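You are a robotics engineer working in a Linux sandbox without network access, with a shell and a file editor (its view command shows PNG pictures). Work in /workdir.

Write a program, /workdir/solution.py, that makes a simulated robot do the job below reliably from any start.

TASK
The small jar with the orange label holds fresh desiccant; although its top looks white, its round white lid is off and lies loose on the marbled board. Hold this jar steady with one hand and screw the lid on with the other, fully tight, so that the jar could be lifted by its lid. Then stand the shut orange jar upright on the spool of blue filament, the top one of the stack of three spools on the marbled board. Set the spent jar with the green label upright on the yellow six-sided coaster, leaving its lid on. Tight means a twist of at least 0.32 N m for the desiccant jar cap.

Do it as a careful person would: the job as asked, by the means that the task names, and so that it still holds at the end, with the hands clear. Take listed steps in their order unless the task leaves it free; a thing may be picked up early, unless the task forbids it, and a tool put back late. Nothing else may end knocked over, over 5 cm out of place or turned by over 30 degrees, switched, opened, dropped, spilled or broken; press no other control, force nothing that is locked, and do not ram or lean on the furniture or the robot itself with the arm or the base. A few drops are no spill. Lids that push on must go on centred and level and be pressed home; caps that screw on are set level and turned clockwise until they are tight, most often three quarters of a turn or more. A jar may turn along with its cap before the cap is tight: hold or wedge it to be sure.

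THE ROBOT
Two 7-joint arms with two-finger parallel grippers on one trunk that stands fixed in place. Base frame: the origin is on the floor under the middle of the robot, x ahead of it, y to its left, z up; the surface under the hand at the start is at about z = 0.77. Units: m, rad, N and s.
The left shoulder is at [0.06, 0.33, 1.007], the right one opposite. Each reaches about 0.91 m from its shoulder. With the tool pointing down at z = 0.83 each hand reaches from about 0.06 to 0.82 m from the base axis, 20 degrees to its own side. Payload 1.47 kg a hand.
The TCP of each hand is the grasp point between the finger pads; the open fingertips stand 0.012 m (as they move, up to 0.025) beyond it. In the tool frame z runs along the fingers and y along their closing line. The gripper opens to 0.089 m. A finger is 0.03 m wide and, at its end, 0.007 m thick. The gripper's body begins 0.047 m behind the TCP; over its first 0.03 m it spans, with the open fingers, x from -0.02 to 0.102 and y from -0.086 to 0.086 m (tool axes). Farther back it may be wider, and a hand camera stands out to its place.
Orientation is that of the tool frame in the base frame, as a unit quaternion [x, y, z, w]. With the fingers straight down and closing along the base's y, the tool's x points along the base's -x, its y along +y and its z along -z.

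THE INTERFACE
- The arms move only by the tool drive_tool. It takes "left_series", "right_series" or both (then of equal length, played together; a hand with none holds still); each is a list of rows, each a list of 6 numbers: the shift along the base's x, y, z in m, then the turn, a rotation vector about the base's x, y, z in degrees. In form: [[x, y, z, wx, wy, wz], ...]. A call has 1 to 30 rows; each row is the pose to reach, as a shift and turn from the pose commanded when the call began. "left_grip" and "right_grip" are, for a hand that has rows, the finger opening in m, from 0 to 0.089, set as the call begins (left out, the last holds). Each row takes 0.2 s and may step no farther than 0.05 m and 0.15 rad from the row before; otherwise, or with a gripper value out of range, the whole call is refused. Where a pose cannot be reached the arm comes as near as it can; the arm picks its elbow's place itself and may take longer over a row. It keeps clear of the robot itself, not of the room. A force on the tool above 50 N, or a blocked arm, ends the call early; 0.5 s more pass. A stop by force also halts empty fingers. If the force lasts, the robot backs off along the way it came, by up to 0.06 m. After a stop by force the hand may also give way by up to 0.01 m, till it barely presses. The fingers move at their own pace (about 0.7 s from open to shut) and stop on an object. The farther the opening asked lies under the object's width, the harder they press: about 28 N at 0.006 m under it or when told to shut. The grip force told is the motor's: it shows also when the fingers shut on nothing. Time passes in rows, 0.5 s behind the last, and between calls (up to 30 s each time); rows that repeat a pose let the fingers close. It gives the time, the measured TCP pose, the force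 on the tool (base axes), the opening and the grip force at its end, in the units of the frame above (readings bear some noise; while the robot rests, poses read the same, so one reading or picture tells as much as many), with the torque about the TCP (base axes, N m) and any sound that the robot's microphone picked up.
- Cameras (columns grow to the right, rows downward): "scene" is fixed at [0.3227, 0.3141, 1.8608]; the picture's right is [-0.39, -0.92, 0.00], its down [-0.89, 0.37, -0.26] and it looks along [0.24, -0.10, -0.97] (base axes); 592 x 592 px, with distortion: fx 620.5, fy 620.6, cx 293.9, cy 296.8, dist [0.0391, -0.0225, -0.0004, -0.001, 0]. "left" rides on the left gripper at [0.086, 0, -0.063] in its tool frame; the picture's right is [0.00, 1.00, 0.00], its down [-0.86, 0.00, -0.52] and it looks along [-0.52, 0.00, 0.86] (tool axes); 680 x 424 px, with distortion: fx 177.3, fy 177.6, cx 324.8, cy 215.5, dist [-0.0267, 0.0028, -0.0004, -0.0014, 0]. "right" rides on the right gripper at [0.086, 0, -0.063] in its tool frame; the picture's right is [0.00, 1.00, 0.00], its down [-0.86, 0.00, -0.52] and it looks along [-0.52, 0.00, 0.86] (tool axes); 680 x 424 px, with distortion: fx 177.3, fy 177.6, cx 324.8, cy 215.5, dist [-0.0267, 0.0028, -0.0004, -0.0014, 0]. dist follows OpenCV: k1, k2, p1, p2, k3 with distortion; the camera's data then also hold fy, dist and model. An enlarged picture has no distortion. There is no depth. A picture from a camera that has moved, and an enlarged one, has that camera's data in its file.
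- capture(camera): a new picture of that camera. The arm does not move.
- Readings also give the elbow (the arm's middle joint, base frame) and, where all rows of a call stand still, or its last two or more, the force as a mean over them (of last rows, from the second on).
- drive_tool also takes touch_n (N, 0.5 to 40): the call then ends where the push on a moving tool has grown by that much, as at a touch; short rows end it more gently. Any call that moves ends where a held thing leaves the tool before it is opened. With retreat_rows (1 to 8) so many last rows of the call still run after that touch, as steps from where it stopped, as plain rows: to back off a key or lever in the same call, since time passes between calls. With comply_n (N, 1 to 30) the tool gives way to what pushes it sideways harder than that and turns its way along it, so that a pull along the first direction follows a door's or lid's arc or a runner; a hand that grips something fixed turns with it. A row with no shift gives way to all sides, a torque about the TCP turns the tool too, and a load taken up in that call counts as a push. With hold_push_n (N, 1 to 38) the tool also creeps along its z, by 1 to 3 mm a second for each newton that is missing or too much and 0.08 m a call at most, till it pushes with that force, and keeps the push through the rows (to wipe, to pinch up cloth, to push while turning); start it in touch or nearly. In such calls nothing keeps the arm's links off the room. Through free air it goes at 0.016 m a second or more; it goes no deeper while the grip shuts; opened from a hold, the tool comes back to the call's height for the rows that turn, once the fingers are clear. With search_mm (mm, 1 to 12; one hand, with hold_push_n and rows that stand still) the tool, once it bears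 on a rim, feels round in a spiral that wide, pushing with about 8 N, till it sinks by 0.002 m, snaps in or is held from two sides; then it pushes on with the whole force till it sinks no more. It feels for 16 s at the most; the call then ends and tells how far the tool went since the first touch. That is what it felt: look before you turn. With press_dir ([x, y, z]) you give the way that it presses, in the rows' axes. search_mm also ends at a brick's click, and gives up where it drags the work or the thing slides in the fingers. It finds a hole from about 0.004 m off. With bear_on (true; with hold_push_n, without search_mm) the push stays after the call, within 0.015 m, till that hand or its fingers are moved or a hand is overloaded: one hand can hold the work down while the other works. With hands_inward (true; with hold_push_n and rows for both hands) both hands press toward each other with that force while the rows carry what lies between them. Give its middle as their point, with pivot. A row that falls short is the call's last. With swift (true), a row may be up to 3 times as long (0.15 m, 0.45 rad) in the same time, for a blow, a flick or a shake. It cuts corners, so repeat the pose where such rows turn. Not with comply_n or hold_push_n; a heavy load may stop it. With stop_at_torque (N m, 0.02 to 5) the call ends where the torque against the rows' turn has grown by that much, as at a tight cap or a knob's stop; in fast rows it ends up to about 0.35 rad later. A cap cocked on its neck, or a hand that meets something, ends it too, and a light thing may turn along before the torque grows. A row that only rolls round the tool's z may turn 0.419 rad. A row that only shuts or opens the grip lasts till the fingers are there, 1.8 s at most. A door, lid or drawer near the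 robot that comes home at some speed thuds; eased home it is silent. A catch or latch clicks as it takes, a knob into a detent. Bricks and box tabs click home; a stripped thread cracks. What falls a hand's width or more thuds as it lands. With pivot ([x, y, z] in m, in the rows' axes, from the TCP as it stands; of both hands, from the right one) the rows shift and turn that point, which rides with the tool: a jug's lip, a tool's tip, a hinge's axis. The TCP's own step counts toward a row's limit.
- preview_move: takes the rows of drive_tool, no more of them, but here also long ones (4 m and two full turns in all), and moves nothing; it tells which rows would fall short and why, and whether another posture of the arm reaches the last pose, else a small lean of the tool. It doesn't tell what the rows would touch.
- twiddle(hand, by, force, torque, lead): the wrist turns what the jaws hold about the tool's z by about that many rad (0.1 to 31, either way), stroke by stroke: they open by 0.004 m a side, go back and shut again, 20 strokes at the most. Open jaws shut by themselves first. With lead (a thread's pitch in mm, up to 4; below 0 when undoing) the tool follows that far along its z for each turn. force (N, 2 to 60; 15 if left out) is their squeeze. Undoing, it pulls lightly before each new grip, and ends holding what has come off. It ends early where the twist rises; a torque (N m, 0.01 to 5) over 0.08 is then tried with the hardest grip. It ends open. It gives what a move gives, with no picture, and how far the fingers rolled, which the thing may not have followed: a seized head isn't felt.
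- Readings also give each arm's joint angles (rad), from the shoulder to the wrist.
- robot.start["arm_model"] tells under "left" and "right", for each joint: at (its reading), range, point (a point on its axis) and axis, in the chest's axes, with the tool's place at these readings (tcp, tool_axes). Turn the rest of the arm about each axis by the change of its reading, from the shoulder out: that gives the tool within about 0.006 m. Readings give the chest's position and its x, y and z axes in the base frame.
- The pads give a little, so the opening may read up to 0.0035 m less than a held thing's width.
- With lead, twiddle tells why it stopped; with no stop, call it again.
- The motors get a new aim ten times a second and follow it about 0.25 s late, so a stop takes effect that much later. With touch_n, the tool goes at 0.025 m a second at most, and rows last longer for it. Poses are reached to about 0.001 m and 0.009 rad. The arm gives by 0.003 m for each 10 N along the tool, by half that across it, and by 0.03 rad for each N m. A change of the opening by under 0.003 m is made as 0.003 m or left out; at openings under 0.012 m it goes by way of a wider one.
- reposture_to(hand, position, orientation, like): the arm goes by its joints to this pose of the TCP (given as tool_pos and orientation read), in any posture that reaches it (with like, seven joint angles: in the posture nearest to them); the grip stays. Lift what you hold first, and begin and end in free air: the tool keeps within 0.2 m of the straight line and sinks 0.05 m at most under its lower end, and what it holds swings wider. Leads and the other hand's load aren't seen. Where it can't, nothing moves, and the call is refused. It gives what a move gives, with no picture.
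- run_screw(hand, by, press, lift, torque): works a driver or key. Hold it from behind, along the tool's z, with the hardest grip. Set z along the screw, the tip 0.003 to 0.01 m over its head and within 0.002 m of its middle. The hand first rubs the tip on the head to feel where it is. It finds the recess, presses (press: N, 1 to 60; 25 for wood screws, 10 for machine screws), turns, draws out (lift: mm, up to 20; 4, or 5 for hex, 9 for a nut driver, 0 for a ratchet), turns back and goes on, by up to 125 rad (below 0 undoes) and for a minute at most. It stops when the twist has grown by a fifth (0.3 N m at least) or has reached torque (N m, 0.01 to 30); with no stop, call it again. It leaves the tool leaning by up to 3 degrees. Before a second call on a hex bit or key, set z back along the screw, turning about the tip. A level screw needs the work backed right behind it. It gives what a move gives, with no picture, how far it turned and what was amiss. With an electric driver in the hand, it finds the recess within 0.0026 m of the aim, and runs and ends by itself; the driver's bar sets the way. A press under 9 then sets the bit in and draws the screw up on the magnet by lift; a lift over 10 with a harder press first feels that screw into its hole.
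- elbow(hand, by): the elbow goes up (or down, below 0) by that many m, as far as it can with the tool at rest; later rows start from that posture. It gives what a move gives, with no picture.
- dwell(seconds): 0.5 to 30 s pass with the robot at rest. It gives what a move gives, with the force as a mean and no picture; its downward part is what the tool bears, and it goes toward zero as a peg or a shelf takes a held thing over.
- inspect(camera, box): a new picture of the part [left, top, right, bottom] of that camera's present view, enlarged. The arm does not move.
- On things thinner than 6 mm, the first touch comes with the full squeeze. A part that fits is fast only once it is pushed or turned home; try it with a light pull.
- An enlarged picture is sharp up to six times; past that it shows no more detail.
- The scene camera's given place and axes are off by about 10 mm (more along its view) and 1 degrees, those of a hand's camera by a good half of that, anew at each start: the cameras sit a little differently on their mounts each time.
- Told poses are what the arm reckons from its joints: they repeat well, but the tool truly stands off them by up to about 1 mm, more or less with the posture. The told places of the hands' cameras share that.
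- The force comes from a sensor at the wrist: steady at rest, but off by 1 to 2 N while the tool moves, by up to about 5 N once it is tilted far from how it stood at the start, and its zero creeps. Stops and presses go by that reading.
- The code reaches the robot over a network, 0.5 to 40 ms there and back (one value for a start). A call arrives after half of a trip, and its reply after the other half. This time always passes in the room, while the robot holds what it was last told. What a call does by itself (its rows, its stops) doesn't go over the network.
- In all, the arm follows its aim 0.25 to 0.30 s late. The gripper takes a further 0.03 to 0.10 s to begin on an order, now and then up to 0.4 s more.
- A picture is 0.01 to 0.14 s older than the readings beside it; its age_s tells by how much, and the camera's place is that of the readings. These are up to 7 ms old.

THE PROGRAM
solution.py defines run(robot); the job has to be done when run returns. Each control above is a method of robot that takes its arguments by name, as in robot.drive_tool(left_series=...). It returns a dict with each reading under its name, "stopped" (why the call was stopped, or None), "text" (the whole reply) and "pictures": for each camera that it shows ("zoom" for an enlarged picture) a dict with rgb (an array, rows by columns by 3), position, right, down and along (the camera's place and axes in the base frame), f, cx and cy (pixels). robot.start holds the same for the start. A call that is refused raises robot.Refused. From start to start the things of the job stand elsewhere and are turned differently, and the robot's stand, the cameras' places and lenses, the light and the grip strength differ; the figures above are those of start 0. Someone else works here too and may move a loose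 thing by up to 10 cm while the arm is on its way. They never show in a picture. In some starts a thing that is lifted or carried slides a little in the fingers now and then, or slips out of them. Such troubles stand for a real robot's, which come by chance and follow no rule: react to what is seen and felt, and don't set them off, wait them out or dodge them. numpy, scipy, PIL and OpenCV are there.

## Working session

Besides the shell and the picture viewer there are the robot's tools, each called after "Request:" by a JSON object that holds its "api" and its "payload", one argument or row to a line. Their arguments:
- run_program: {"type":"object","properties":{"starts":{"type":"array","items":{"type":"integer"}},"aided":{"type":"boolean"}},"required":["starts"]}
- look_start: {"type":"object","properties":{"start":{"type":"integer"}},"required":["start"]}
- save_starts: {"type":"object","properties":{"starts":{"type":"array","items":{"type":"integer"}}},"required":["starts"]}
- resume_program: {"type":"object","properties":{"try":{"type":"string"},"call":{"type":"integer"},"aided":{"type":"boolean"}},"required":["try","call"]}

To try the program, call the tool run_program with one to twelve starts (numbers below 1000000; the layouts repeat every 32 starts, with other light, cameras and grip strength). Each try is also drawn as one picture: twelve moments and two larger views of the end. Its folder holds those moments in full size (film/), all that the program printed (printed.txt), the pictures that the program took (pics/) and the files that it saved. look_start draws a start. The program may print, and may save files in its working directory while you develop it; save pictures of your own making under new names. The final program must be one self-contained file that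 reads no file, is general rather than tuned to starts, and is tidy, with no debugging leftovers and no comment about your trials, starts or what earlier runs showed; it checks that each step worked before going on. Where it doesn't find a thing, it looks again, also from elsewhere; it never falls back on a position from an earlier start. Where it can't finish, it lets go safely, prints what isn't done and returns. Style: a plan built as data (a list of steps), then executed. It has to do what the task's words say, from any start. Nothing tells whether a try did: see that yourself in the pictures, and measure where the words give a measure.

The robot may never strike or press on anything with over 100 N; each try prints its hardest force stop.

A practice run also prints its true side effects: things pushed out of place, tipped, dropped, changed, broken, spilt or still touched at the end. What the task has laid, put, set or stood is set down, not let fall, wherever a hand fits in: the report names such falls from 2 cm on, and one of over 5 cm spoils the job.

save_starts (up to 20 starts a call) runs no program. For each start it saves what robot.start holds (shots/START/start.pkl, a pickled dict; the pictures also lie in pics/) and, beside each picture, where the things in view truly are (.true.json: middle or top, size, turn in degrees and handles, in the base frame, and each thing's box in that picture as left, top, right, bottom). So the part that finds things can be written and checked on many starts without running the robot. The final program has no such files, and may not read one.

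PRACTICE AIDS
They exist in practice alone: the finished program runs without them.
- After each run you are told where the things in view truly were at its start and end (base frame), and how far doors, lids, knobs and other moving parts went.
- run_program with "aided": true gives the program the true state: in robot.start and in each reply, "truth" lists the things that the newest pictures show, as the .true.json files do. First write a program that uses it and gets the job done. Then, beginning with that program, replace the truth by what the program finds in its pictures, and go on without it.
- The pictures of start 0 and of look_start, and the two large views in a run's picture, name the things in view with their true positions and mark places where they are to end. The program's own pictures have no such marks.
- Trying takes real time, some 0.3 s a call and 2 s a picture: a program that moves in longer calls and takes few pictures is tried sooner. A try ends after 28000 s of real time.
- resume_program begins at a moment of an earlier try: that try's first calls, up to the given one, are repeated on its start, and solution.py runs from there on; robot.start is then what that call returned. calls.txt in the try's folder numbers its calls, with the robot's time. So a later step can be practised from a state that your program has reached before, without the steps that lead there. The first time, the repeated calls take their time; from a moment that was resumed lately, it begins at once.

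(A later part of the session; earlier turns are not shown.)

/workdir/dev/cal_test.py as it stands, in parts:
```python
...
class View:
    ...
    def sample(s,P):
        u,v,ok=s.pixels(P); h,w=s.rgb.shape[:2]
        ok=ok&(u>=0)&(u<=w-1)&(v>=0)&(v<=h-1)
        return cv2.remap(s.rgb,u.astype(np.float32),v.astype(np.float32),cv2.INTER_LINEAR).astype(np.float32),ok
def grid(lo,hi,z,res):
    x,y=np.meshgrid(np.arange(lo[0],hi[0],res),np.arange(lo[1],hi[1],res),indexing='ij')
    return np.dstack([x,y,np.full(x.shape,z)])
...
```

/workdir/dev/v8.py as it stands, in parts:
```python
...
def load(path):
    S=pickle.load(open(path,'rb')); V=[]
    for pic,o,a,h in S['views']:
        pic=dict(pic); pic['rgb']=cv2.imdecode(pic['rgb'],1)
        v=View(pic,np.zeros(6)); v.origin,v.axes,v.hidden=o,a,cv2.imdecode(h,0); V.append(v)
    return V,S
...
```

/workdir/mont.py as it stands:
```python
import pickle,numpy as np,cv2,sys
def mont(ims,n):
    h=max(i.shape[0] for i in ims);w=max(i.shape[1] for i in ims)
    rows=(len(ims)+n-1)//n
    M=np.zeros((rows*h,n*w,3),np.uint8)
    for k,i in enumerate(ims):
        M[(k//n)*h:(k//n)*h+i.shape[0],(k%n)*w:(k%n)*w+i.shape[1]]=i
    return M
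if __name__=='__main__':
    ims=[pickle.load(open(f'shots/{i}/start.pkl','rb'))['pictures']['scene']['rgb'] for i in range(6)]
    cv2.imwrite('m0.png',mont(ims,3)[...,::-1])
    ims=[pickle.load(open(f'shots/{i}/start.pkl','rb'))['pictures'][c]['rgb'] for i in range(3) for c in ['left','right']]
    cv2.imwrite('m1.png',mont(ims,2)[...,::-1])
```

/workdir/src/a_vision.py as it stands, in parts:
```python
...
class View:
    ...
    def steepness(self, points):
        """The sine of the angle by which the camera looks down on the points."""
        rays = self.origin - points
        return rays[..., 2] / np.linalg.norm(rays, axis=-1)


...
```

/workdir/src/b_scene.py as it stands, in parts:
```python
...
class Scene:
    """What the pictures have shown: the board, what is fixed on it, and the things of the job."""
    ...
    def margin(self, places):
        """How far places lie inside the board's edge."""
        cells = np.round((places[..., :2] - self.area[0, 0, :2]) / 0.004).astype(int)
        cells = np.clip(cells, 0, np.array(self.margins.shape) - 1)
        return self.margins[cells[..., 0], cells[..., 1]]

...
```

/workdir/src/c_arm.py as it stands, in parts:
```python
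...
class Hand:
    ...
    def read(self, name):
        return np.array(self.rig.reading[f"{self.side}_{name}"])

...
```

View /workdir/m0.png

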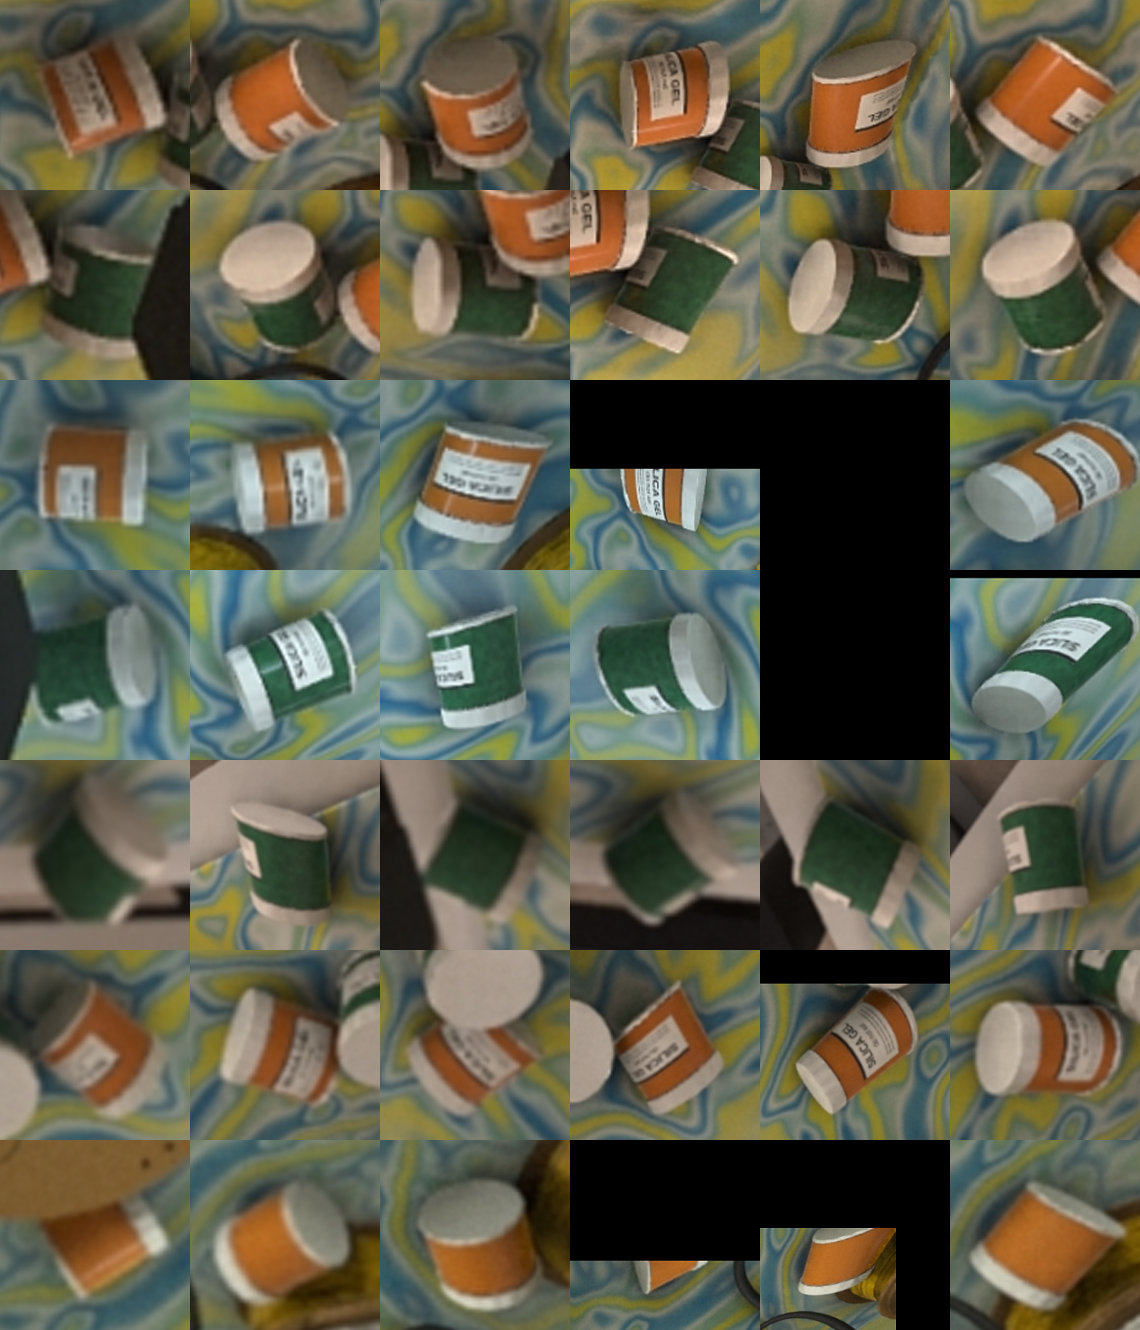

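```bash
cd /workdir && n=$(grep -n '^> stand_up' runs/018_start23/log.txt | head -1 | cut -d: -f1); sed -n "$n,$((n+12))p" runs/018_start23/log.txt | cut -c1-230; n=$(grep -n 'did not get' runs/018_start29/log.txt | head -1 | cut -d: -f1); sed -n "$((n-7)),$((n+5))p" runs/018_start29/log.txt | cut -c1-200; cat > /tmp/t6.py <<'E'
import sys; __name__='m'
exec(open('dev/v8.py').read())
out=[]
for r in('018_start23','018_start22'):
    V,S=load(f'runs/{r}/survey1.pkl'); sc=Scene(V,S['board'])
    A=grid((0.2,-0.1),(0.95,0.75),S['board'],0.00125)[::-1,::-1]
    cs=[v.sample(A) for v in V]; w=np.array([s*np.maximum(v.steepness(A),0)**8 for (c,s),v in zip(cs,V)])+1e-9
    im=(np.exp((np.array([c for c,s in cs])*w[...,None]).sum(0)/w.sum(0)[...,None])-10).clip(0,255).astype(np.uint8).copy()
    px=lambda p:(int((0.75-p[1])/0.00125),int((0.95-p[0])/0.00125))
    im[abs(sc.margin(A)-0.006)<0.003]=(255,0,255)
    for p in sc.fixed: cv2.circle(im,px(p),2,(255,0,0),-1)
    for p in((0.684,0.385),(0.707,0.03)): cv2.circle(im,px(p),20,(0,255,255),2)
    out.append(im)
Image.fromarray(np.hstack(out)).save('m0.png')
E
python3 /tmp/t6.py
```

```text
> stand_up
> grip_on_fallen orange
< grip_on_fallen (Pose(place=array([0.6932, 0.3787, 0.03  ]), heading=np.float64(34.0), lean=30.0), None)
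  #146 t200.8 l [0.6937, 0.3784, 0.9063] w 0.08 F [0.1, -0.3, 0.6] Tz 0.0 0.06 {'left_grip': 0.08}   q [-2.0, -1.1, 1.7, 1.8, 1.2, 0.8, 3.1]
  #147 t203.3 l [0.6928, 0.3815, 0.8693] w 0.08 F [-0.1, 2.7, 1.5] Tz -0.02 0.04 {'touch_n': 5} stopped in row 10 (left hand): the force on the tool changed by as much as was asked; the commanded pose now l  q [-2.1, -1.1, 1.8, 1.
! stand_up the left hand met something
> recover
  #148 t204.1 l [0.693, 0.3816, 0.8695] w 0.08 F [0.0, 3.0, 1.4] Tz 0.01 0.05 {'left_grip': 0.08}   q [-2.1, -1.1, 1.8, 1.9, 1.2, 0.7, 3.0]
  #149 t205.1 l [0.6929, 0.3815, 0.8693] w 0.08 F [-0.2, 3.4, 1.6] Tz -0.01 0.04 {}   q [-2.1, -1.1, 1.8, 1.8, 1.2, 0.7, 3.0]
  #150 t206.4 l [0.693, 0.3791, 0.9114] w 0.08 F [-0.1, -0.3, 0.5] Tz -0.01 0.03 {}   q [-2.0, -1.1, 1.7, 1.8, 1.2, 0.8, 3.1]
> survey
  #151 t208.0 l [0.6929, 0.3787, 1.0367] w 0.0888 F [-0.1, -0.3, 0.5] Tz 0.0 0.05 {'left_grip': 0.089}   q [-2.1, -1.2, 1.4, 1.7, 1.2, 1.2, 3.1]
  #152 t210.3 l [0.4109, 0.4199, 1.0459] w 0.0888 F [0.1, -0.1, 0.7] Tz -0.01 0.05 {}   q [-1.5, -1.0, 0.7, 2.4, 0.9, 1.5, 1.8]
  search h0.007 [(0.96, [0.479, 0.553, 0.0])]
  search h0.012 [(0.29, [0.369, 0.448, -0.0])]
things {'spool': ([0.8136, 0.3838, 0.0], 0.198), 'orange': ([0.7416, 0.4966, -0.0], 0.059), 'green': ([0.4799, 0.3025, -0.0], 0.062), 'coaster': ([0.4791, 0.5534, 0.0], 0.007)} mount [-0.0021 -0.0006 
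> best_heading 0.08
< best_heading -60.0
> measure orange -60.0
  #238 t370.6 l [0.7644, 0.4267, 0.9021] w 0.0717 F [1.0, 1.7, 1.2] Tz 0.02 -0.05 {'left_grip': 0.072}  ['left hand out of reach, approached as far as the arm can: row 12 (row 12: the arm is stretched
! measure the left hand did not get where it was sent
> recover
  #239 t371.4 l [0.7629, 0.4262, 0.902] w 0.0717 F [1.3, 1.6, 1.5] Tz 0.06 -0.07 {'left_grip': 0.072}   q [-0.1, 1.2, -0.2, 0.3, 0.2, 1.6, 1.9]
  #240 t372.5 l [0.7643, 0.4267, 0.902] w 0.0717 F [-1.5, 1.8, 0.9] Tz 0.02 -0.02 {}   q [-0.1, 1.2, -0.2, 0.3, 0.2, 1.6, 1.9]
  #241 t373.2 l [0.7644, 0.4267, 0.902] w 0.0717 F [0.4, 1.1, -0.4] Tz 0.03 -0.09 {}  ['left hand out of reach, approached as far as the arm can: row 1 (row 1: the arm is stretched; short by 0.009 m a
! recover the left hand did not get where it was sent
```

View /workdir/m0.png

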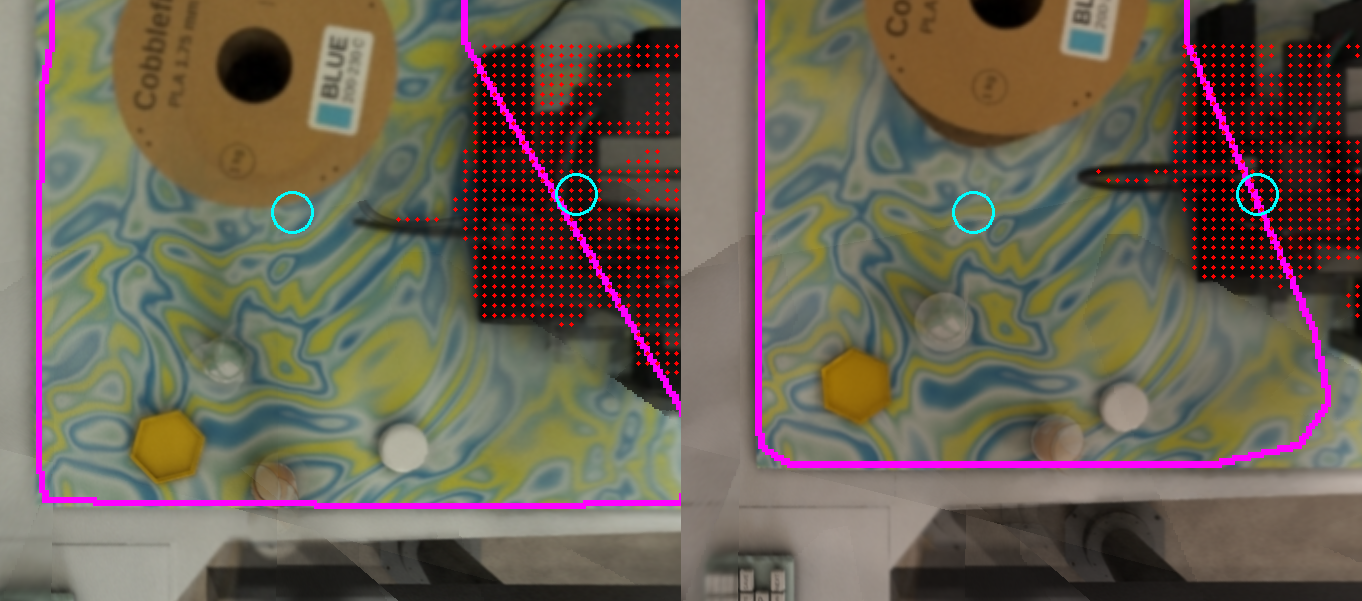

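View /workdir/start0/pics/000_scene.png

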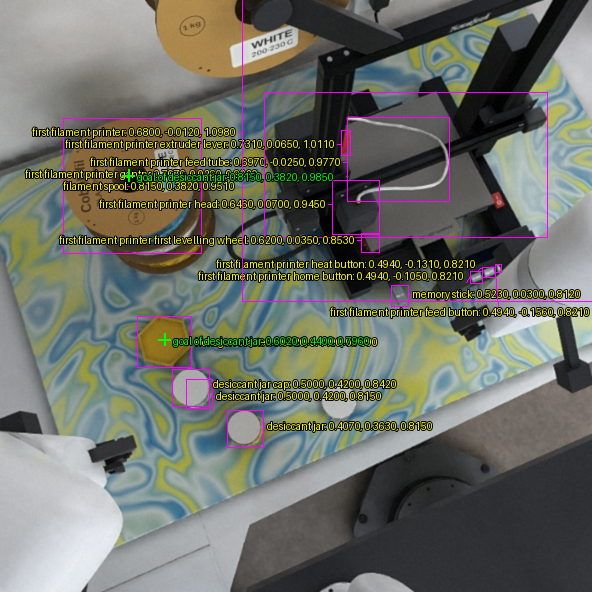

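```bash
cd /workdir; ls; wc -l src/*; cat mk.sh; cat src/a_vision.py
```

```text
dev
m0.png
m1.png
mk.sh
mm.py
mont.py
pics
runs
shots
show_truth.py
solution.py
src
start0
  303 src/a_vision.py
  134 src/b_scene.py
  162 src/c_arm.py
  596 src/d_job.py
 1195 total
#!/bin/sh
cd /workdir
cat src/a_vision.py src/b_scene.py src/c_arm.py src/d_job.py > solution.py
[ "$1" = final ] || cat dev/dbg.py $1 >> solution.py
python3 -c "import ast;ast.parse(open('solution.py').read())" && wc -l solution.py
"""Shut the fresh desiccant jar, stand it on the blue spool and put the spent jar on its coaster.

The left hand looks, carries and turns; the right hand holds the jar.  All places come from the
left hand's camera, which is first calibrated on the pattern of the board.  PLAN, at the end of
this file, lists the steps, each with the check that tells whether it is done.
"""
import itertools
from collections import namedtuple

import cv2
import numpy as np
from scipy.optimize import least_squares
from scipy.spatial.transform import Rotation

UP = np.array([0.0, 0.0, 1.0])


class Trouble(Exception):
    """Something did not go as it should have."""


def horizontal(degrees):
    """The level unit vector(s) with this heading."""
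    angle = np.radians(degrees)
    return np.stack([np.cos(angle), np.sin(angle), np.zeros_like(angle)], axis=-1)


def grid(low, high, z, spacing):
    """Points of a level rectangle, as an array of x by y by 3."""
    x, y = np.meshgrid(np.arange(low[0], high[0] + 1e-9, spacing),
                       np.arange(low[1], high[1] + 1e-9, spacing), indexing="ij")
    return np.dstack([x, y, np.full(x.shape, z)])


def square(middle, half, spacing):
    """A list of points that fill a level square."""
    return grid(middle - half, middle + half, middle[2], spacing).reshape(-1, 3)


def apart(a, b):
    """The distance between two points as seen from above."""
    return float(np.hypot(a[0] - b[0], a[1] - b[1]))


# ---------------------------------------------------------------------------------------------
# What the things look like.  Colours are logarithms of red, green and blue.

def whiteness(colour):
    return 6 * colour.min(-1) - 2 * colour.max(-1)


def warmth(colour):
    return 10 * (colour[..., 0] - colour[..., 1])


def goldenness(colour):
    return 6 * np.maximum(colour[..., 0] - colour[..., 2], 1.0)


# A top face: the tone that marks it, its least and greatest radius, its height over the foot of
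# the thing, how far its side wall goes on downward in that tone, at which parts of its radius it
# is of one hue, and how much that hue may vary.
Face = namedtuple("Face", "tone inner outer height wall plain spread")
LID = Face(whiteness, 0.029, 0.029, 0.012, 0.012, (0.35, 0.72), 0.15)
OPEN_JAR = Face(whiteness, 0.026, 0.026, 0.059, 0.010, (0.35, 0.72), 0.15)
SHUT_JAR = LID._replace(height=0.062)
SEATED_JAR = LID._replace(height=0.065)
PERCHED_JAR = LID._replace(height=0.071)
FALLEN_JAR = LID._replace(outer=0.042, height=0.058)
COASTER = Face(goldenness, 0.039, 0.045, 0.007, 0.007, (0.88,), 0.6)
SPOOLS = Face(warmth, 0.099, 0.101, 0.198, 0.003, (0.9,), 0.25)

JARS = ("orange", "green")
RING = horizontal(np.arange(0, 360, 15.0))


class View:
    """A picture with its camera's place, corrected by the mount's error (shift, turn)."""

    def __init__(self, picture, mount):
        self.picture = picture
        self.colour = np.log(cv2.GaussianBlur(picture["rgb"].astype(np.float32), (0, 0), 0.7) + 10)
        self.hidden = np.zeros(self.colour.shape[:2], np.uint8)
        told = Rotation.from_matrix(np.column_stack([picture[k] for k in ("right", "down", "along")]))
        self.origin = picture["position"] + told.apply(mount[:3])
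        self.axes = (told * Rotation.from_rotvec(mount[3:])).as_matrix()

    def pixels(self, points):
        """Columns and rows of points, and their depth."""
        local = (points - self.origin) @ self.axes
        depth = local[..., 2]
        x, y = (np.clip(local[..., i] / np.maximum(depth, 1e-6), -3, 3) for i in (0, 1))
        lens = self.picture
        k1, k2, p1, p2, k3 = lens.get("dist", np.zeros(5))
        r2 = x * x + y * y
        scale = 1 + r2 * (k1 + r2 * (k2 + r2 * k3))
        u = lens["cx"] + lens["f"] * (x * scale + 2 * p1 * x * y + p2 * (r2 + 2 * x * x))
        v = lens["cy"] + lens.get("fy", lens["f"]) * (y * scale + 2 * p2 * x * y + p1 * (r2 + 2 * y * y))
        return u.astype(np.float32), v.astype(np.float32), depth

    def sample(self, points):
        """The colours at a two-dimensional array of points, and which of them can be seen."""
        u, v, depth = self.pixels(points)
        hidden = cv2.remap(self.hidden, u, v, cv2.INTER_NEAREST, borderValue=1)
        colours = cv2.remap(self.colour, u, v, cv2.INTER_LINEAR, borderMode=cv2.BORDER_REPLICATE)
        return colours, (depth > 0.01) & (hidden == 0)

    def outline(self, points):
        """The pixels that the body with these corners covers."""
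        u, v, _ = self.pixels(points.reshape(-1, 3))
        hull = cv2.convexHull(np.column_stack([u, v]).astype(np.int32))
        return cv2.fillConvexPoly(np.zeros_like(self.hidden), hull, 1)

    def hide(self, points):
        """Mark what lies behind the body with these corners as not to be seen."""
        self.hidden |= self.outline(points)

    def steepness(self, points):
        """The sine of the angle by which the camera looks down on the points."""
        rays = self.origin - points
        return rays[..., 2] / np.linalg.norm(rays, axis=-1)


def match_patches(views, area, reach):
    """Rays (view, view, ray, ray) to the same bits of the board's pattern, from pairs of views."""
    spacing, half = area[1, 0, 0] - area[0, 0, 0], 22
    reach = int(reach / spacing)
    maps = []
    for view in views:
        colours, seen = view.sample(area)
        usable = seen & (view.steepness(area) > 0.6) & (colours.max(-1) > 4.0)
        maps.append((colours[..., 0] - colours[..., 2], usable))
    wide = half + reach
    spots = list(itertools.product(*(range(wide, n - wide, 28) for n in area.shape[:2])))
    matches = []
    for (a, b), (i, j) in itertools.product(itertools.combinations(range(len(views)), 2), spots):
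        box = np.s_[i - half:i + half + 1, j - half:j + half + 1]
        if not (maps[a][1][box].all() and maps[b][1][box].all()) or maps[a][0][box].std() < 0.12:
            continue
        around = maps[b][0][i - wide:i + wide + 1, j - wide:j + wide + 1]
        fit = cv2.matchTemplate(around, maps[a][0][box], cv2.TM_CCOEFF_NORMED)
        p, q = np.unravel_index(fit.argmax(), fit.shape)
        if fit[p, q] < 0.9 or min(p, q) < 1 or max(p, q) >= 2 * reach:
            continue
        top = fit[p - 1:p + 2, q - 1:q + 2]
        slope = np.array([top[2, 1] - top[0, 1], top[1, 2] - top[1, 0]]) / 2
        cross = (top[2, 2] + top[0, 0] - top[0, 2] - top[2, 0]) / 4
        bend = np.array([[top[:, 1] @ [1, -2, 1], cross], [cross, top[1] @ [1, -2, 1]]])
        if np.linalg.eigvalsh(bend).max() < -0.002:
            shift = (np.array([p, q]) - reach - np.linalg.solve(bend, slope)) * spacing
            matches.append((a, b, (area[i, j] - views[a].origin) @ views[a].axes,
                            (area[i, j] + [*shift, 0] - views[b].origin) @ views[b].axes))
    return matches


def calibrate(views_with, zone, height):
    """The mount's error and the board's height with which all views agree on the board's pattern."""
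    guess = np.r_[np.zeros(6), height]
    for reach in (0.03, 0.006):
        matches = match_patches(views_with(guess[:6]), grid(*zone, guess[6], 0.001), reach)
        if len(matches) < 30:
            raise Trouble("too little of the board shows")
        first, second, first_rays, second_rays = (np.array(part) for part in zip(*matches))

        def misfit(x):
            views = views_with(x[:6])
            origins, axes = np.array([v.origin for v in views]), np.array([v.axes for v in views])
            hits = []
            for index, rays in ((first, first_rays), (second, second_rays)):
                rays = np.einsum("nij,nj->ni", axes[index], rays)
                hits.append(origins[index, :2] + rays[:, :2] * (x[6] - origins[index, 2:]) / rays[:, 2:])
            return np.r_[1000 * (hits[0] - hits[1]).ravel(), 50 * x[:6]]

        guess = least_squares(misfit, guess, loss="cauchy", f_scale=0.5, x_scale=0.001).x
    if abs(guess[:3]).max() > 0.025:
        raise Trouble("the views of the board do not agree")
    return guess[:6], guess[6]


def face_scores(views, face, tops, gap):
    """For each guess of a face's middle: 1 where it is of one hue and its tone drops all round."""
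    total, count = np.zeros(len(tops)), np.zeros(len(tops))
    for view in views:
        wall = face.wall * ((view.origin - tops) @ RING.T > face.outer)
        rings = [part * face.inner * RING for part in face.plain]
        rings += [(face.inner - gap) * RING, (face.outer + gap) * RING - wall[..., None] * UP]
        (*plain, inside, outside), seen = zip(*(view.sample(tops[:, None] + ring) for ring in rings))
        seen = np.all(seen, axis=0) & (view.steepness(tops) > 0.35)[:, None]
        share = seen / np.maximum(seen.sum(1, keepdims=True), 1)
        hues = np.diff(plain, axis=-1)
        usual = (hues[0] * share[..., None]).sum(1, keepdims=True)
        even = (np.exp(-((hues - usual) ** 2).sum(-1).max(0) / face.spread ** 2) * share).sum(1)
        total += even ** 2 * (np.tanh(face.tone(inside) - face.tone(outside)) * seen).sum(1)
        count += seen.sum(1)
    return total / np.maximum(count, len(RING) * min(1.5, 0.4 * len(views)))


def find_faces(views, face, guesses, number=1):
    """The best fits of a face among guesses of its middle, as (score, middle)."""
    scores = np.concatenate([face_scores(views, face, part, 0.004)
                             for part in np.array_split(guesses, len(guesses) // 2000 + 1)])
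    found = []
    for _ in range(number):
        best = guesses[scores.argmax()]
        scores[np.linalg.norm(guesses - best, axis=1) < face.outer] = -np.inf
        near = square(best, 0.005, 0.001)
        fine = sum(face_scores(views, face, near, gap) for gap in (0.0015, 0.004)) / 2
        found.append((fine.max(), np.average(near, axis=0, weights=np.maximum(fine - fine.max() + 0.04, 0))))
    return found


def is_label(name, colour):
    """Whether colours, taken relative to the jar's white, are those of the label with this name."""
    red, green, blue = np.moveaxis(colour, -1, 0)
    if name == "orange":
        return (red - green > 0.22) & (green > blue)
    return (green - red > 0.15) & (green > blue) & (green < -0.4)


def label_shares(views, top):
    """How much of the wall under this top of a jar is orange, and how much is green."""
    walls = []
    for view in views:
        toward = (view.origin - top) * [1, 1, 0]
        facing = RING[RING @ toward > 0.045]
        white, seen = view.sample(top + 0.015 * RING[None])
        if len(facing) and seen.all():
            drops = np.linspace(0.02, 0.05, 7)[:, None, None] * UP
            colours, seen = view.sample(top + 0.028 * facing - drops)
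            walls.extend(colours[seen] - np.median(white[0], axis=0))
    return {name: is_label(name, np.reshape(walls, (-1, 3))).sum() / max(len(walls), 40) for name in JARS}


def label(views, top):
    """The colour of the label on the jar with this top, or None."""
    shares = label_shares(views, top)
    colour = max(shares, key=shares.get)
    return colour if shares[colour] > 0.03 else None


def lying_scores(views, name, middles, heading):
    """For each guess of a lying jar's middle: how well its white and coloured parts show where they belong."""
    axis = horizontal(heading)
    spokes = RING[::2, :1] * horizontal(heading + 90) + RING[::2, 1:2] * UP
    rings = [("end", 0.031 * end, 0.024, end * axis + 0 * spokes) for end in (-1, 1)]
    rings += [("lid", along, 0.029, spokes) for along in (-0.029, -0.025, -0.021)]
    rings += [("label", along, 0.028, spokes) for along in (-0.015, 0.0, 0.013, 0.026)]
    rings += [("past the foot", 0.036, 0.028, 0.7 * (spokes - axis))]
    parts = np.repeat([ring[0] for ring in rings], len(spokes))
    points = np.vstack([along * axis + radius * spokes for _, along, radius, _ in rings])
    normals = np.vstack([ring[3] for ring in rings])
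    good, count = np.zeros((2, len(middles), len(points)))
    for view in views:
        colours, seen = view.sample(middles[:, None] + points)
        toward = view.origin - middles
        seen &= toward @ normals.T > 0.35 * np.linalg.norm(toward, axis=1, keepdims=True)
        weights = (seen & np.isin(parts, ("end", "lid")))[..., None]
        white = (colours * weights).sum(1, keepdims=True) / np.maximum(weights.sum(1, keepdims=True), 1)
        neutral = np.exp(-((np.diff(colours, axis=-1) + 0.05) ** 2).sum(-1) / 0.2 ** 2)
        good += seen * np.where(parts == "label", is_label(name, colours - white), neutral)
        count += seen
    share = {part: good[:, parts == part].sum(1) / np.maximum(count[:, parts == part].sum(1), 10) for part in set(parts)}
    return share["end"] * share["lid"] * share["label"] * (1 - 0.5 * share["past the foot"])


def find_lying(views, name, guesses):
    """The best fit of a lying jar among guesses of its middle, as (score, middle, heading of its foot)."""
    def best(middles, headings):
        scores = np.array([lying_scores(views, name, middles, heading) for heading in headings])
        turn, place = np.unravel_index(scores.argmax(), scores.shape)
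        return scores.max(), middles[place], headings[turn]

    _, middle, _ = best(guesses, np.arange(0, 360, 45.0))
    _, middle, heading = best(square(middle, 0.021, 0.003), np.arange(0, 360, 10.0))
    return best(square(middle, 0.004, 0.001), heading + np.arange(-10, 11, 2.0))


def measure_disc(view, face, top):
    """Fit the outline of a white face seen from straight above.

    Returns its middle, with the height that its apparent size gives, and the share of the outline
    that agrees.
    """
    ring = horizontal(np.arange(0, 360, 3.0))
    circle = np.array([top[0], top[1], face.outer])
    for band in (0.006, 0.003, 0.0015):
        radii = circle[2] + np.arange(-band, band, 0.0001)
        points = [circle[0], circle[1], top[2]] + radii[:, None] * ring[:, None]
        colours = cv2.GaussianBlur(view.sample(points)[0], (0, 1), 3)
        change = np.linalg.norm(np.gradient(colours, axis=1), axis=-1)
        edge = points[np.arange(len(ring)), change.argmax(1), :2]
        fit = least_squares(lambda c: np.linalg.norm(edge - c[:2], axis=1) - c[2], circle,
                            loss="cauchy", f_scale=band / 8, x_scale=0.001, gtol=None)
        circle = fit.x
    middle = view.origin + ([circle[0], circle[1], top[2]] - view.origin) * face.outer / circle[2]
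    return middle, np.mean(abs(fit.fun) < 0.0005)


def changed_share(before, after):
    """The share of pixels that have changed between white and coloured, or from one colour to another."""
    hues = np.diff([before, after], axis=-1)
    hues /= np.maximum(np.linalg.norm(hues, axis=-1, keepdims=True), 0.4)
    return np.mean(np.linalg.norm(hues[1] - hues[0], axis=-1) > 0.6)
```

```bash
cd /workdir; cat src/b_scene.py
```

```text
# ---------------------------------------------------------------------------------------------
# Where things are, and how much room there is between them.

TABLE_HEIGHT = 0.78                            # first guess of the board's height
ZONE = ((0.20, 0.00), (0.76, 0.74))            # what the left hand reaches from above
FAR_ZONE = ((0.50, 0.10), (1.00, 0.74))        # what it reaches leaning forward
WHOLE_ZONE = ((0.16, -0.30), (0.90, 0.80))
SURE = 0.4                                     # the least score of a face that counts as found
NAMES = {"orange": "the orange jar", "green": "the green jar", "lid": "the lid",
         "coaster": "the coaster", "spool": "the spool"}


class Thing:
    """A thing that stands at a place: x, y and the height of its foot over the board."""

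    def __init__(self, face, place):
        self.face, self.place = face, np.array(place, float)

    def top(self, board):
        return self.place + (board + self.face.height) * UP

    def corners(self, board):
        rim = self.top(board) + (self.face.outer + 0.001) * RING
        return np.array([rim, rim - self.face.height * UP])


class FallenJar(Thing):
    """A jar that lies on its side, with its foot toward a heading."""

    def __init__(self, place, heading):
        super().__init__(FALLEN_JAR, place)
        self.heading = heading

    def corners(self, board):
        rim = LID.outer * (RING[:, :1] * horizontal(self.heading + 90) + (RING[:, 1:2] + 1) * UP) + self.place + board * UP
        return np.array([rim + end * SHUT_JAR.height / 2 * horizontal(self.heading) for end in (-1, 1)])


class Scene:
    """What the pictures have shown: the board, what is fixed on it, and the things of the job."""

    def __init__(self, views, board):
        self.board, self.things = board, {}
        area = grid(*WHOLE_ZONE, board, 0.004)
        votes = np.zeros((3, *area.shape[:2]))
        for view in views:
            colours, seen = view.sample(area)
            seen &= view.steepness(area) > 0.35
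            red, green, blue = np.moveaxis(colours, -1, 0)
            marbled = (green - red > 0.2) | ((green - blue > 0.35) & (red - green < 0.13))
            dark = colours.max(-1) < np.median(colours.max(-1)[seen & marbled]) - 0.8
            votes += seen * np.array([seen, marbled & ~dark, dark])
        marbled, dark = (((vote >= 0.5 * votes[0]) & (votes[0] > 0)).astype(np.uint8) for vote in votes[1:])
        joined = cv2.morphologyEx(marbled, cv2.MORPH_CLOSE, np.ones((11, 11)))
        _, labels, stats, _ = cv2.connectedComponentsWithStats(joined)
        cells = np.argwhere(labels == 1 + stats[1:, cv2.CC_STAT_AREA].argmax())
        inside = cv2.fillConvexPoly(np.zeros_like(dark), cv2.convexHull(cells[:, ::-1].astype(np.int32)), 1)
        self.area = area
        self.margins = 0.004 * cv2.distanceTransform(inside, cv2.DIST_L2, 5)
        dark[:cells[:, 0].min() + 8] = 0
        fixed = area[::3, ::3][cv2.morphologyEx(dark, cv2.MORPH_OPEN, np.ones((3, 3)))[::3, ::3] > 0]
        self.fixed = np.array([[x, y, 0.008, 0.15] for x, y, _ in fixed]).reshape(-1, 4)

    def margin(self, places):
        """How far places lie inside the board's edge."""
        cells = np.round((places[..., :2] - self.area[0, 0, :2]) / 0.004).astype(int)
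        cells = np.clip(cells, 0, np.array(self.margins.shape) - 1)
        return self.margins[cells[..., 0], cells[..., 1]]

    def search(self, views, face, guesses, foot=0.0, number=1):
        """The things that fit a face best at these places, as (score, thing)."""
        lift = (self.board + face.height) * UP
        found = find_faces(views, face, guesses * [1, 1, 0] + lift + foot * UP, number)
        return [(score, Thing(face, top - lift)) for score, top in found]

    def survey(self, far_views, views):
        """Find all things anew: those on the board in the views, the spool's top in the far views."""
        self.things = {}
        self.keep("spool", self.search(far_views, SPOOLS, grid(*FAR_ZONE, 0, 0.005).reshape(-1, 3)))
        places = grid(*ZONE, 0, 0.004).reshape(-1, 3)
        places = self.beside(places[self.margin(places) > 0.005], ["spool"])
        jars = [(score, jar, label(views, jar.top(self.board)))
                for face in (OPEN_JAR, SHUT_JAR, SEATED_JAR, PERCHED_JAR)
                for score, jar in self.search(views, face, places, number=2)]
        self.keep("orange", [(score, jar) for score, jar, colour in jars if colour == "orange"], 0.5)
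        self.keep("green", [(score, jar) for score, jar, colour in jars
                            if colour == "green" and jar.face in (SHUT_JAR, SEATED_JAR)], 0.5)
        if "spool" in self.things:
            on_spool = square(self["spool"].place, 0.075, 0.004)
            on_spool = on_spool[np.linalg.norm(on_spool - self["spool"].place, axis=1) < 0.075]
            self.keep("orange", self.search(far_views, SHUT_JAR, on_spool, SPOOLS.height), 0.7)
        self.hide(views, ["spool"])
        for name in set(JARS) - set(self.things):
            score, middle, heading = find_lying(views, name, places[::5] + (self.board + LID.outer) * UP)
            self.keep(name, [(score, FallenJar(middle * [1, 1, 0], heading))], 0.3)
        self.hide(views, JARS)
        self.keep("coaster", self.search(views, COASTER, places))
        self.keep("lid", self.search(views, LID, self.beside(places, JARS)))

    def hide(self, views, names):
        """Mark what lies behind the named things as not to be seen."""
        for name, view in itertools.product(set(names) & set(self.things), views):
            view.hide(self[name].corners(self.board))

    def beside(self, places, names):
        """Those places at which a jar or lid would not stand in one of the named things."""
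        for name in set(names) & set(self.things):
            places = places[np.linalg.norm((places - self[name].place)[:, :2], axis=1) > self[name].face.outer + 0.02]
        return places

    def keep(self, name, found, needed=SURE):
        """Take the best of the finds as that thing, if it is good enough."""
        score, thing = max(found, key=lambda find: find[0], default=(0, None))
        if score >= needed:
            self.things[name] = thing

    def __getitem__(self, name):
        if name not in self.things:
            raise Trouble(f"{NAMES[name]} is not to be seen")
        return self.things[name]

    def posts(self, without=()):
        """What stands in the way, as upright cylinders: x, y, radius, height."""
        loose = [[*thing.place[:2], thing.face.outer, thing.place[2] + thing.face.height]
                 for name, thing in self.things.items() if name not in without]
        return np.vstack([self.fixed, np.reshape(loose, (-1, 4))])


def room(parts, posts):
    """The least gap between parts (x, y, height of the underside, radius) and posts."""
    beside = np.linalg.norm(parts[:, None, :2] - posts[:, :2], axis=-1) - parts[:, 3:] - posts[:, 2]
    return np.maximum(beside, parts[:, 2:3] - posts[:, 3]).min(initial=1.0)
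```

```bash
cd /workdir; cat src/c_arm.py
```

```text
# ---------------------------------------------------------------------------------------------
# The hands.  A pose is a place (x, y, height over the board), a heading and a lean toward that
# heading, both in degrees; the fingers always close along a level line.

Pose = namedtuple("Pose", "place heading lean")


def blend(a, b, part):
    """The pose that lies this part of the way from a to b."""
    return Pose(*(x + part * (y - x) for x, y in zip(a, b)))


def shifted(pose, by):
    return pose._replace(place=pose.place + by)


class Hand:
    """One arm with its gripper; roll 0 keeps the camera behind the lean, roll 180 on top of it."""

    def __init__(self, rig, side, roll, least_heading):
        self.rig, self.side, self.roll, self.least_heading = rig, side, roll, least_heading

    def read(self, name):
        return np.array(self.rig.reading[f"{self.side}_{name}"])

    @property
    def width(self):
        return float(self.read("gripper_width"))

    @property
    def gripping(self):
        """Whether the fingers stand as far apart as a jar or lid measures."""
        return 0.051 < self.width < 0.065

    @property
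    def place(self):
        return self.read("tool_pos") - self.rig.floor * UP

    @property
    def rotation(self):
        return Rotation.from_quat(self.read("orientation"))

    @property
    def pose(self):
        _, across, along = (self.rotation * Rotation.from_euler("z", -self.roll, degrees=True)).as_matrix().T
        heading = (np.degrees(np.arctan2(-across[0], across[1])) - self.least_heading) % 360 + self.least_heading
        return Pose(self.place, heading, np.degrees(np.arctan2(along @ horizontal(heading), -along[2])))

    def attitude(self, pose):
        return Rotation.from_euler("ZYZ", [pose.heading, 180 - pose.lean, self.roll], degrees=True)

    def parts(self, pose, opening):
        """The hand as short upright cylinders: x, y, height of the underside, radius."""
        balls = [(0, 0, -0.085, 0.04), (0.05, 0, -0.068, 0.02), (0.086, 0, -0.063, 0.016)]
        balls += [(0, 0, z, 0.055) for z in (-0.14, -0.2, -0.26)]
        for side in (-1, 1):
            balls += [(x, side * (opening / 2 + out), z, radius) for x, out, z, radius in (
                (-0.008, 0.003, 0.012, 0.008), (0.008, 0.003, 0.012, 0.008),
                (0, 0.01, -0.015, 0.016), (0, 0.022, -0.052, 0.02))]
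        balls = np.array(balls)
        middles = pose.place + self.attitude(pose).apply(balls[:, :3])
        return np.column_stack([middles - balls[:, 3:] * UP, balls[:, 3]])

    def screens(self):
        """The corners of the fingers and of the gripper's body, which block the camera's view."""
        half = self.width / 2
        bodies = [[(0, y, z) for y in (-0.09, 0.09) for z in (-0.04, -0.06)]]
        for side in (-1, 1):
            bodies.append([(x, side * (half + out), z) for x in (-0.016, 0.016)
                           for out, z in ((0, 0.022), (0.008, 0.022), (0, -0.047), (0.045, -0.047))])
        return [self.read("tool_pos") + self.rotation.apply(body) for body in bodies]

    def rows(self, poses):
        place, back = self.place, self.rotation.inv()
        return [[*(pose.place - place), *np.degrees((self.attitude(pose) * back).as_rotvec())] for pose in poses]

    def drive(self, rows, opening=None, **options):
        """Play rows; True if they ended at the touch or twist that the options wait for."""
        options[f"{self.side}_series"] = [[float(value) for value in row] for row in rows]
        if opening is not None:
            options[f"{self.side}_grip"] = float(opening)
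        self.rig.reading = self.rig.robot.drive_tool(**options)
        stop = self.rig.reading["stopped"]
        if stop and not any(words in stop for words in ("as much as was asked", "the amount asked")):
            raise Trouble(stop)
        return bool(stop)

    def go(self, pose, step=0.04, opening=None, **options):
        """Move straight to a pose; True if a touch that the options wait for ended the move."""
        start = self.pose
        turn = np.hypot(pose.heading - start.heading, pose.lean - start.lean)
        count = int(max(np.linalg.norm(pose.place - start.place) / step, turn / 7)) + 1
        if count > 28:
            return any(self.go(part, step, opening, **options) for part in (blend(start, pose, 0.5), pose))
        way = [blend(start, pose, (k + 1) / count) for k in range(count)]
        if self.drive(self.rows(way + [pose]), opening, **options):
            return True
        if np.linalg.norm(self.place - pose.place) > 0.006 or (self.rotation * self.attitude(pose).inv()).magnitude() > 0.05:
            raise Trouble(f"the {self.side} hand did not get where it was sent")
        return False

    def settle(self, pose):
        """Move to a pose, and make up for what the arm misses it by."""
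        for _ in range(3):
            self.go(pose, 0.015)
            if np.linalg.norm(self.place - pose.place) < 0.0008:
                return

    def feel(self, pose):
        """Move gently toward a pose; True if something was touched on the way."""
        return self.go(pose, 0.004, touch_n=3)

    def creep(self, pose):
        """Move gently to a pose that is meant to be free."""
        if self.go(pose, 0.005, touch_n=5):
            raise Trouble(f"the {self.side} hand met something")

    def grip(self, opening):
        self.drive([[0] * 6], opening)

    def reaches(self, *poses):
        """Whether the arm can go through these poses from where it is."""
        way = [blend(a, b, part) for a, b in zip((self.pose, *poses), poses) for part in (1 / 3, 2 / 3, 1)]
        rows = [[float(value) for value in row] for row in self.rows(way)]
        return "every row is in reach" in self.rig.robot.preview_move(**{f"{self.side}_series": rows})["text"]

    def reposture(self, pose, joints):
        self.rig.reading = self.rig.robot.reposture_to(
            hand=self.side, position=(pose.place + self.rig.floor * UP).tolist(),
            orientation=self.attitude(pose).as_quat().tolist(), like=joints)
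        if self.rig.reading["stopped"]:
            raise Trouble(self.rig.reading["stopped"])


class Rig:
    """The robot: its latest readings, its hands and the left hand's camera."""

    def __init__(self, robot):
        self.robot, self.reading = robot, robot.start
        self.floor = TABLE_HEIGHT
        self.mount = np.zeros(6)
        self.left = Hand(self, "left", 0, -320)
        self.right = Hand(self, "right", 180, -180)

    def view(self, picture, screens):
        view = View(picture, self.mount)
        for corners in screens:
            view.hide(corners)
        return view

    def snap(self, around=None):
        """A picture from the left hand, enlarged around some points if given, and what screens it."""
        picture = self.robot.capture(camera="left")["pictures"]["left"]
        if around is not None:
            u, v, _ = View(picture, self.mount).pixels(around.reshape(-1, 3))
            height, width = picture["rgb"].shape[:2]
            box = np.clip([u.min(), v.min(), u.max(), v.max()], 0, [width, height] * 2).astype(int)
            if min(box[2:] - box[:2]) > 20:
                picture = self.robot.inspect(camera="left", box=box.tolist())["pictures"]["zoom"]
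        return picture, self.left.screens()
```

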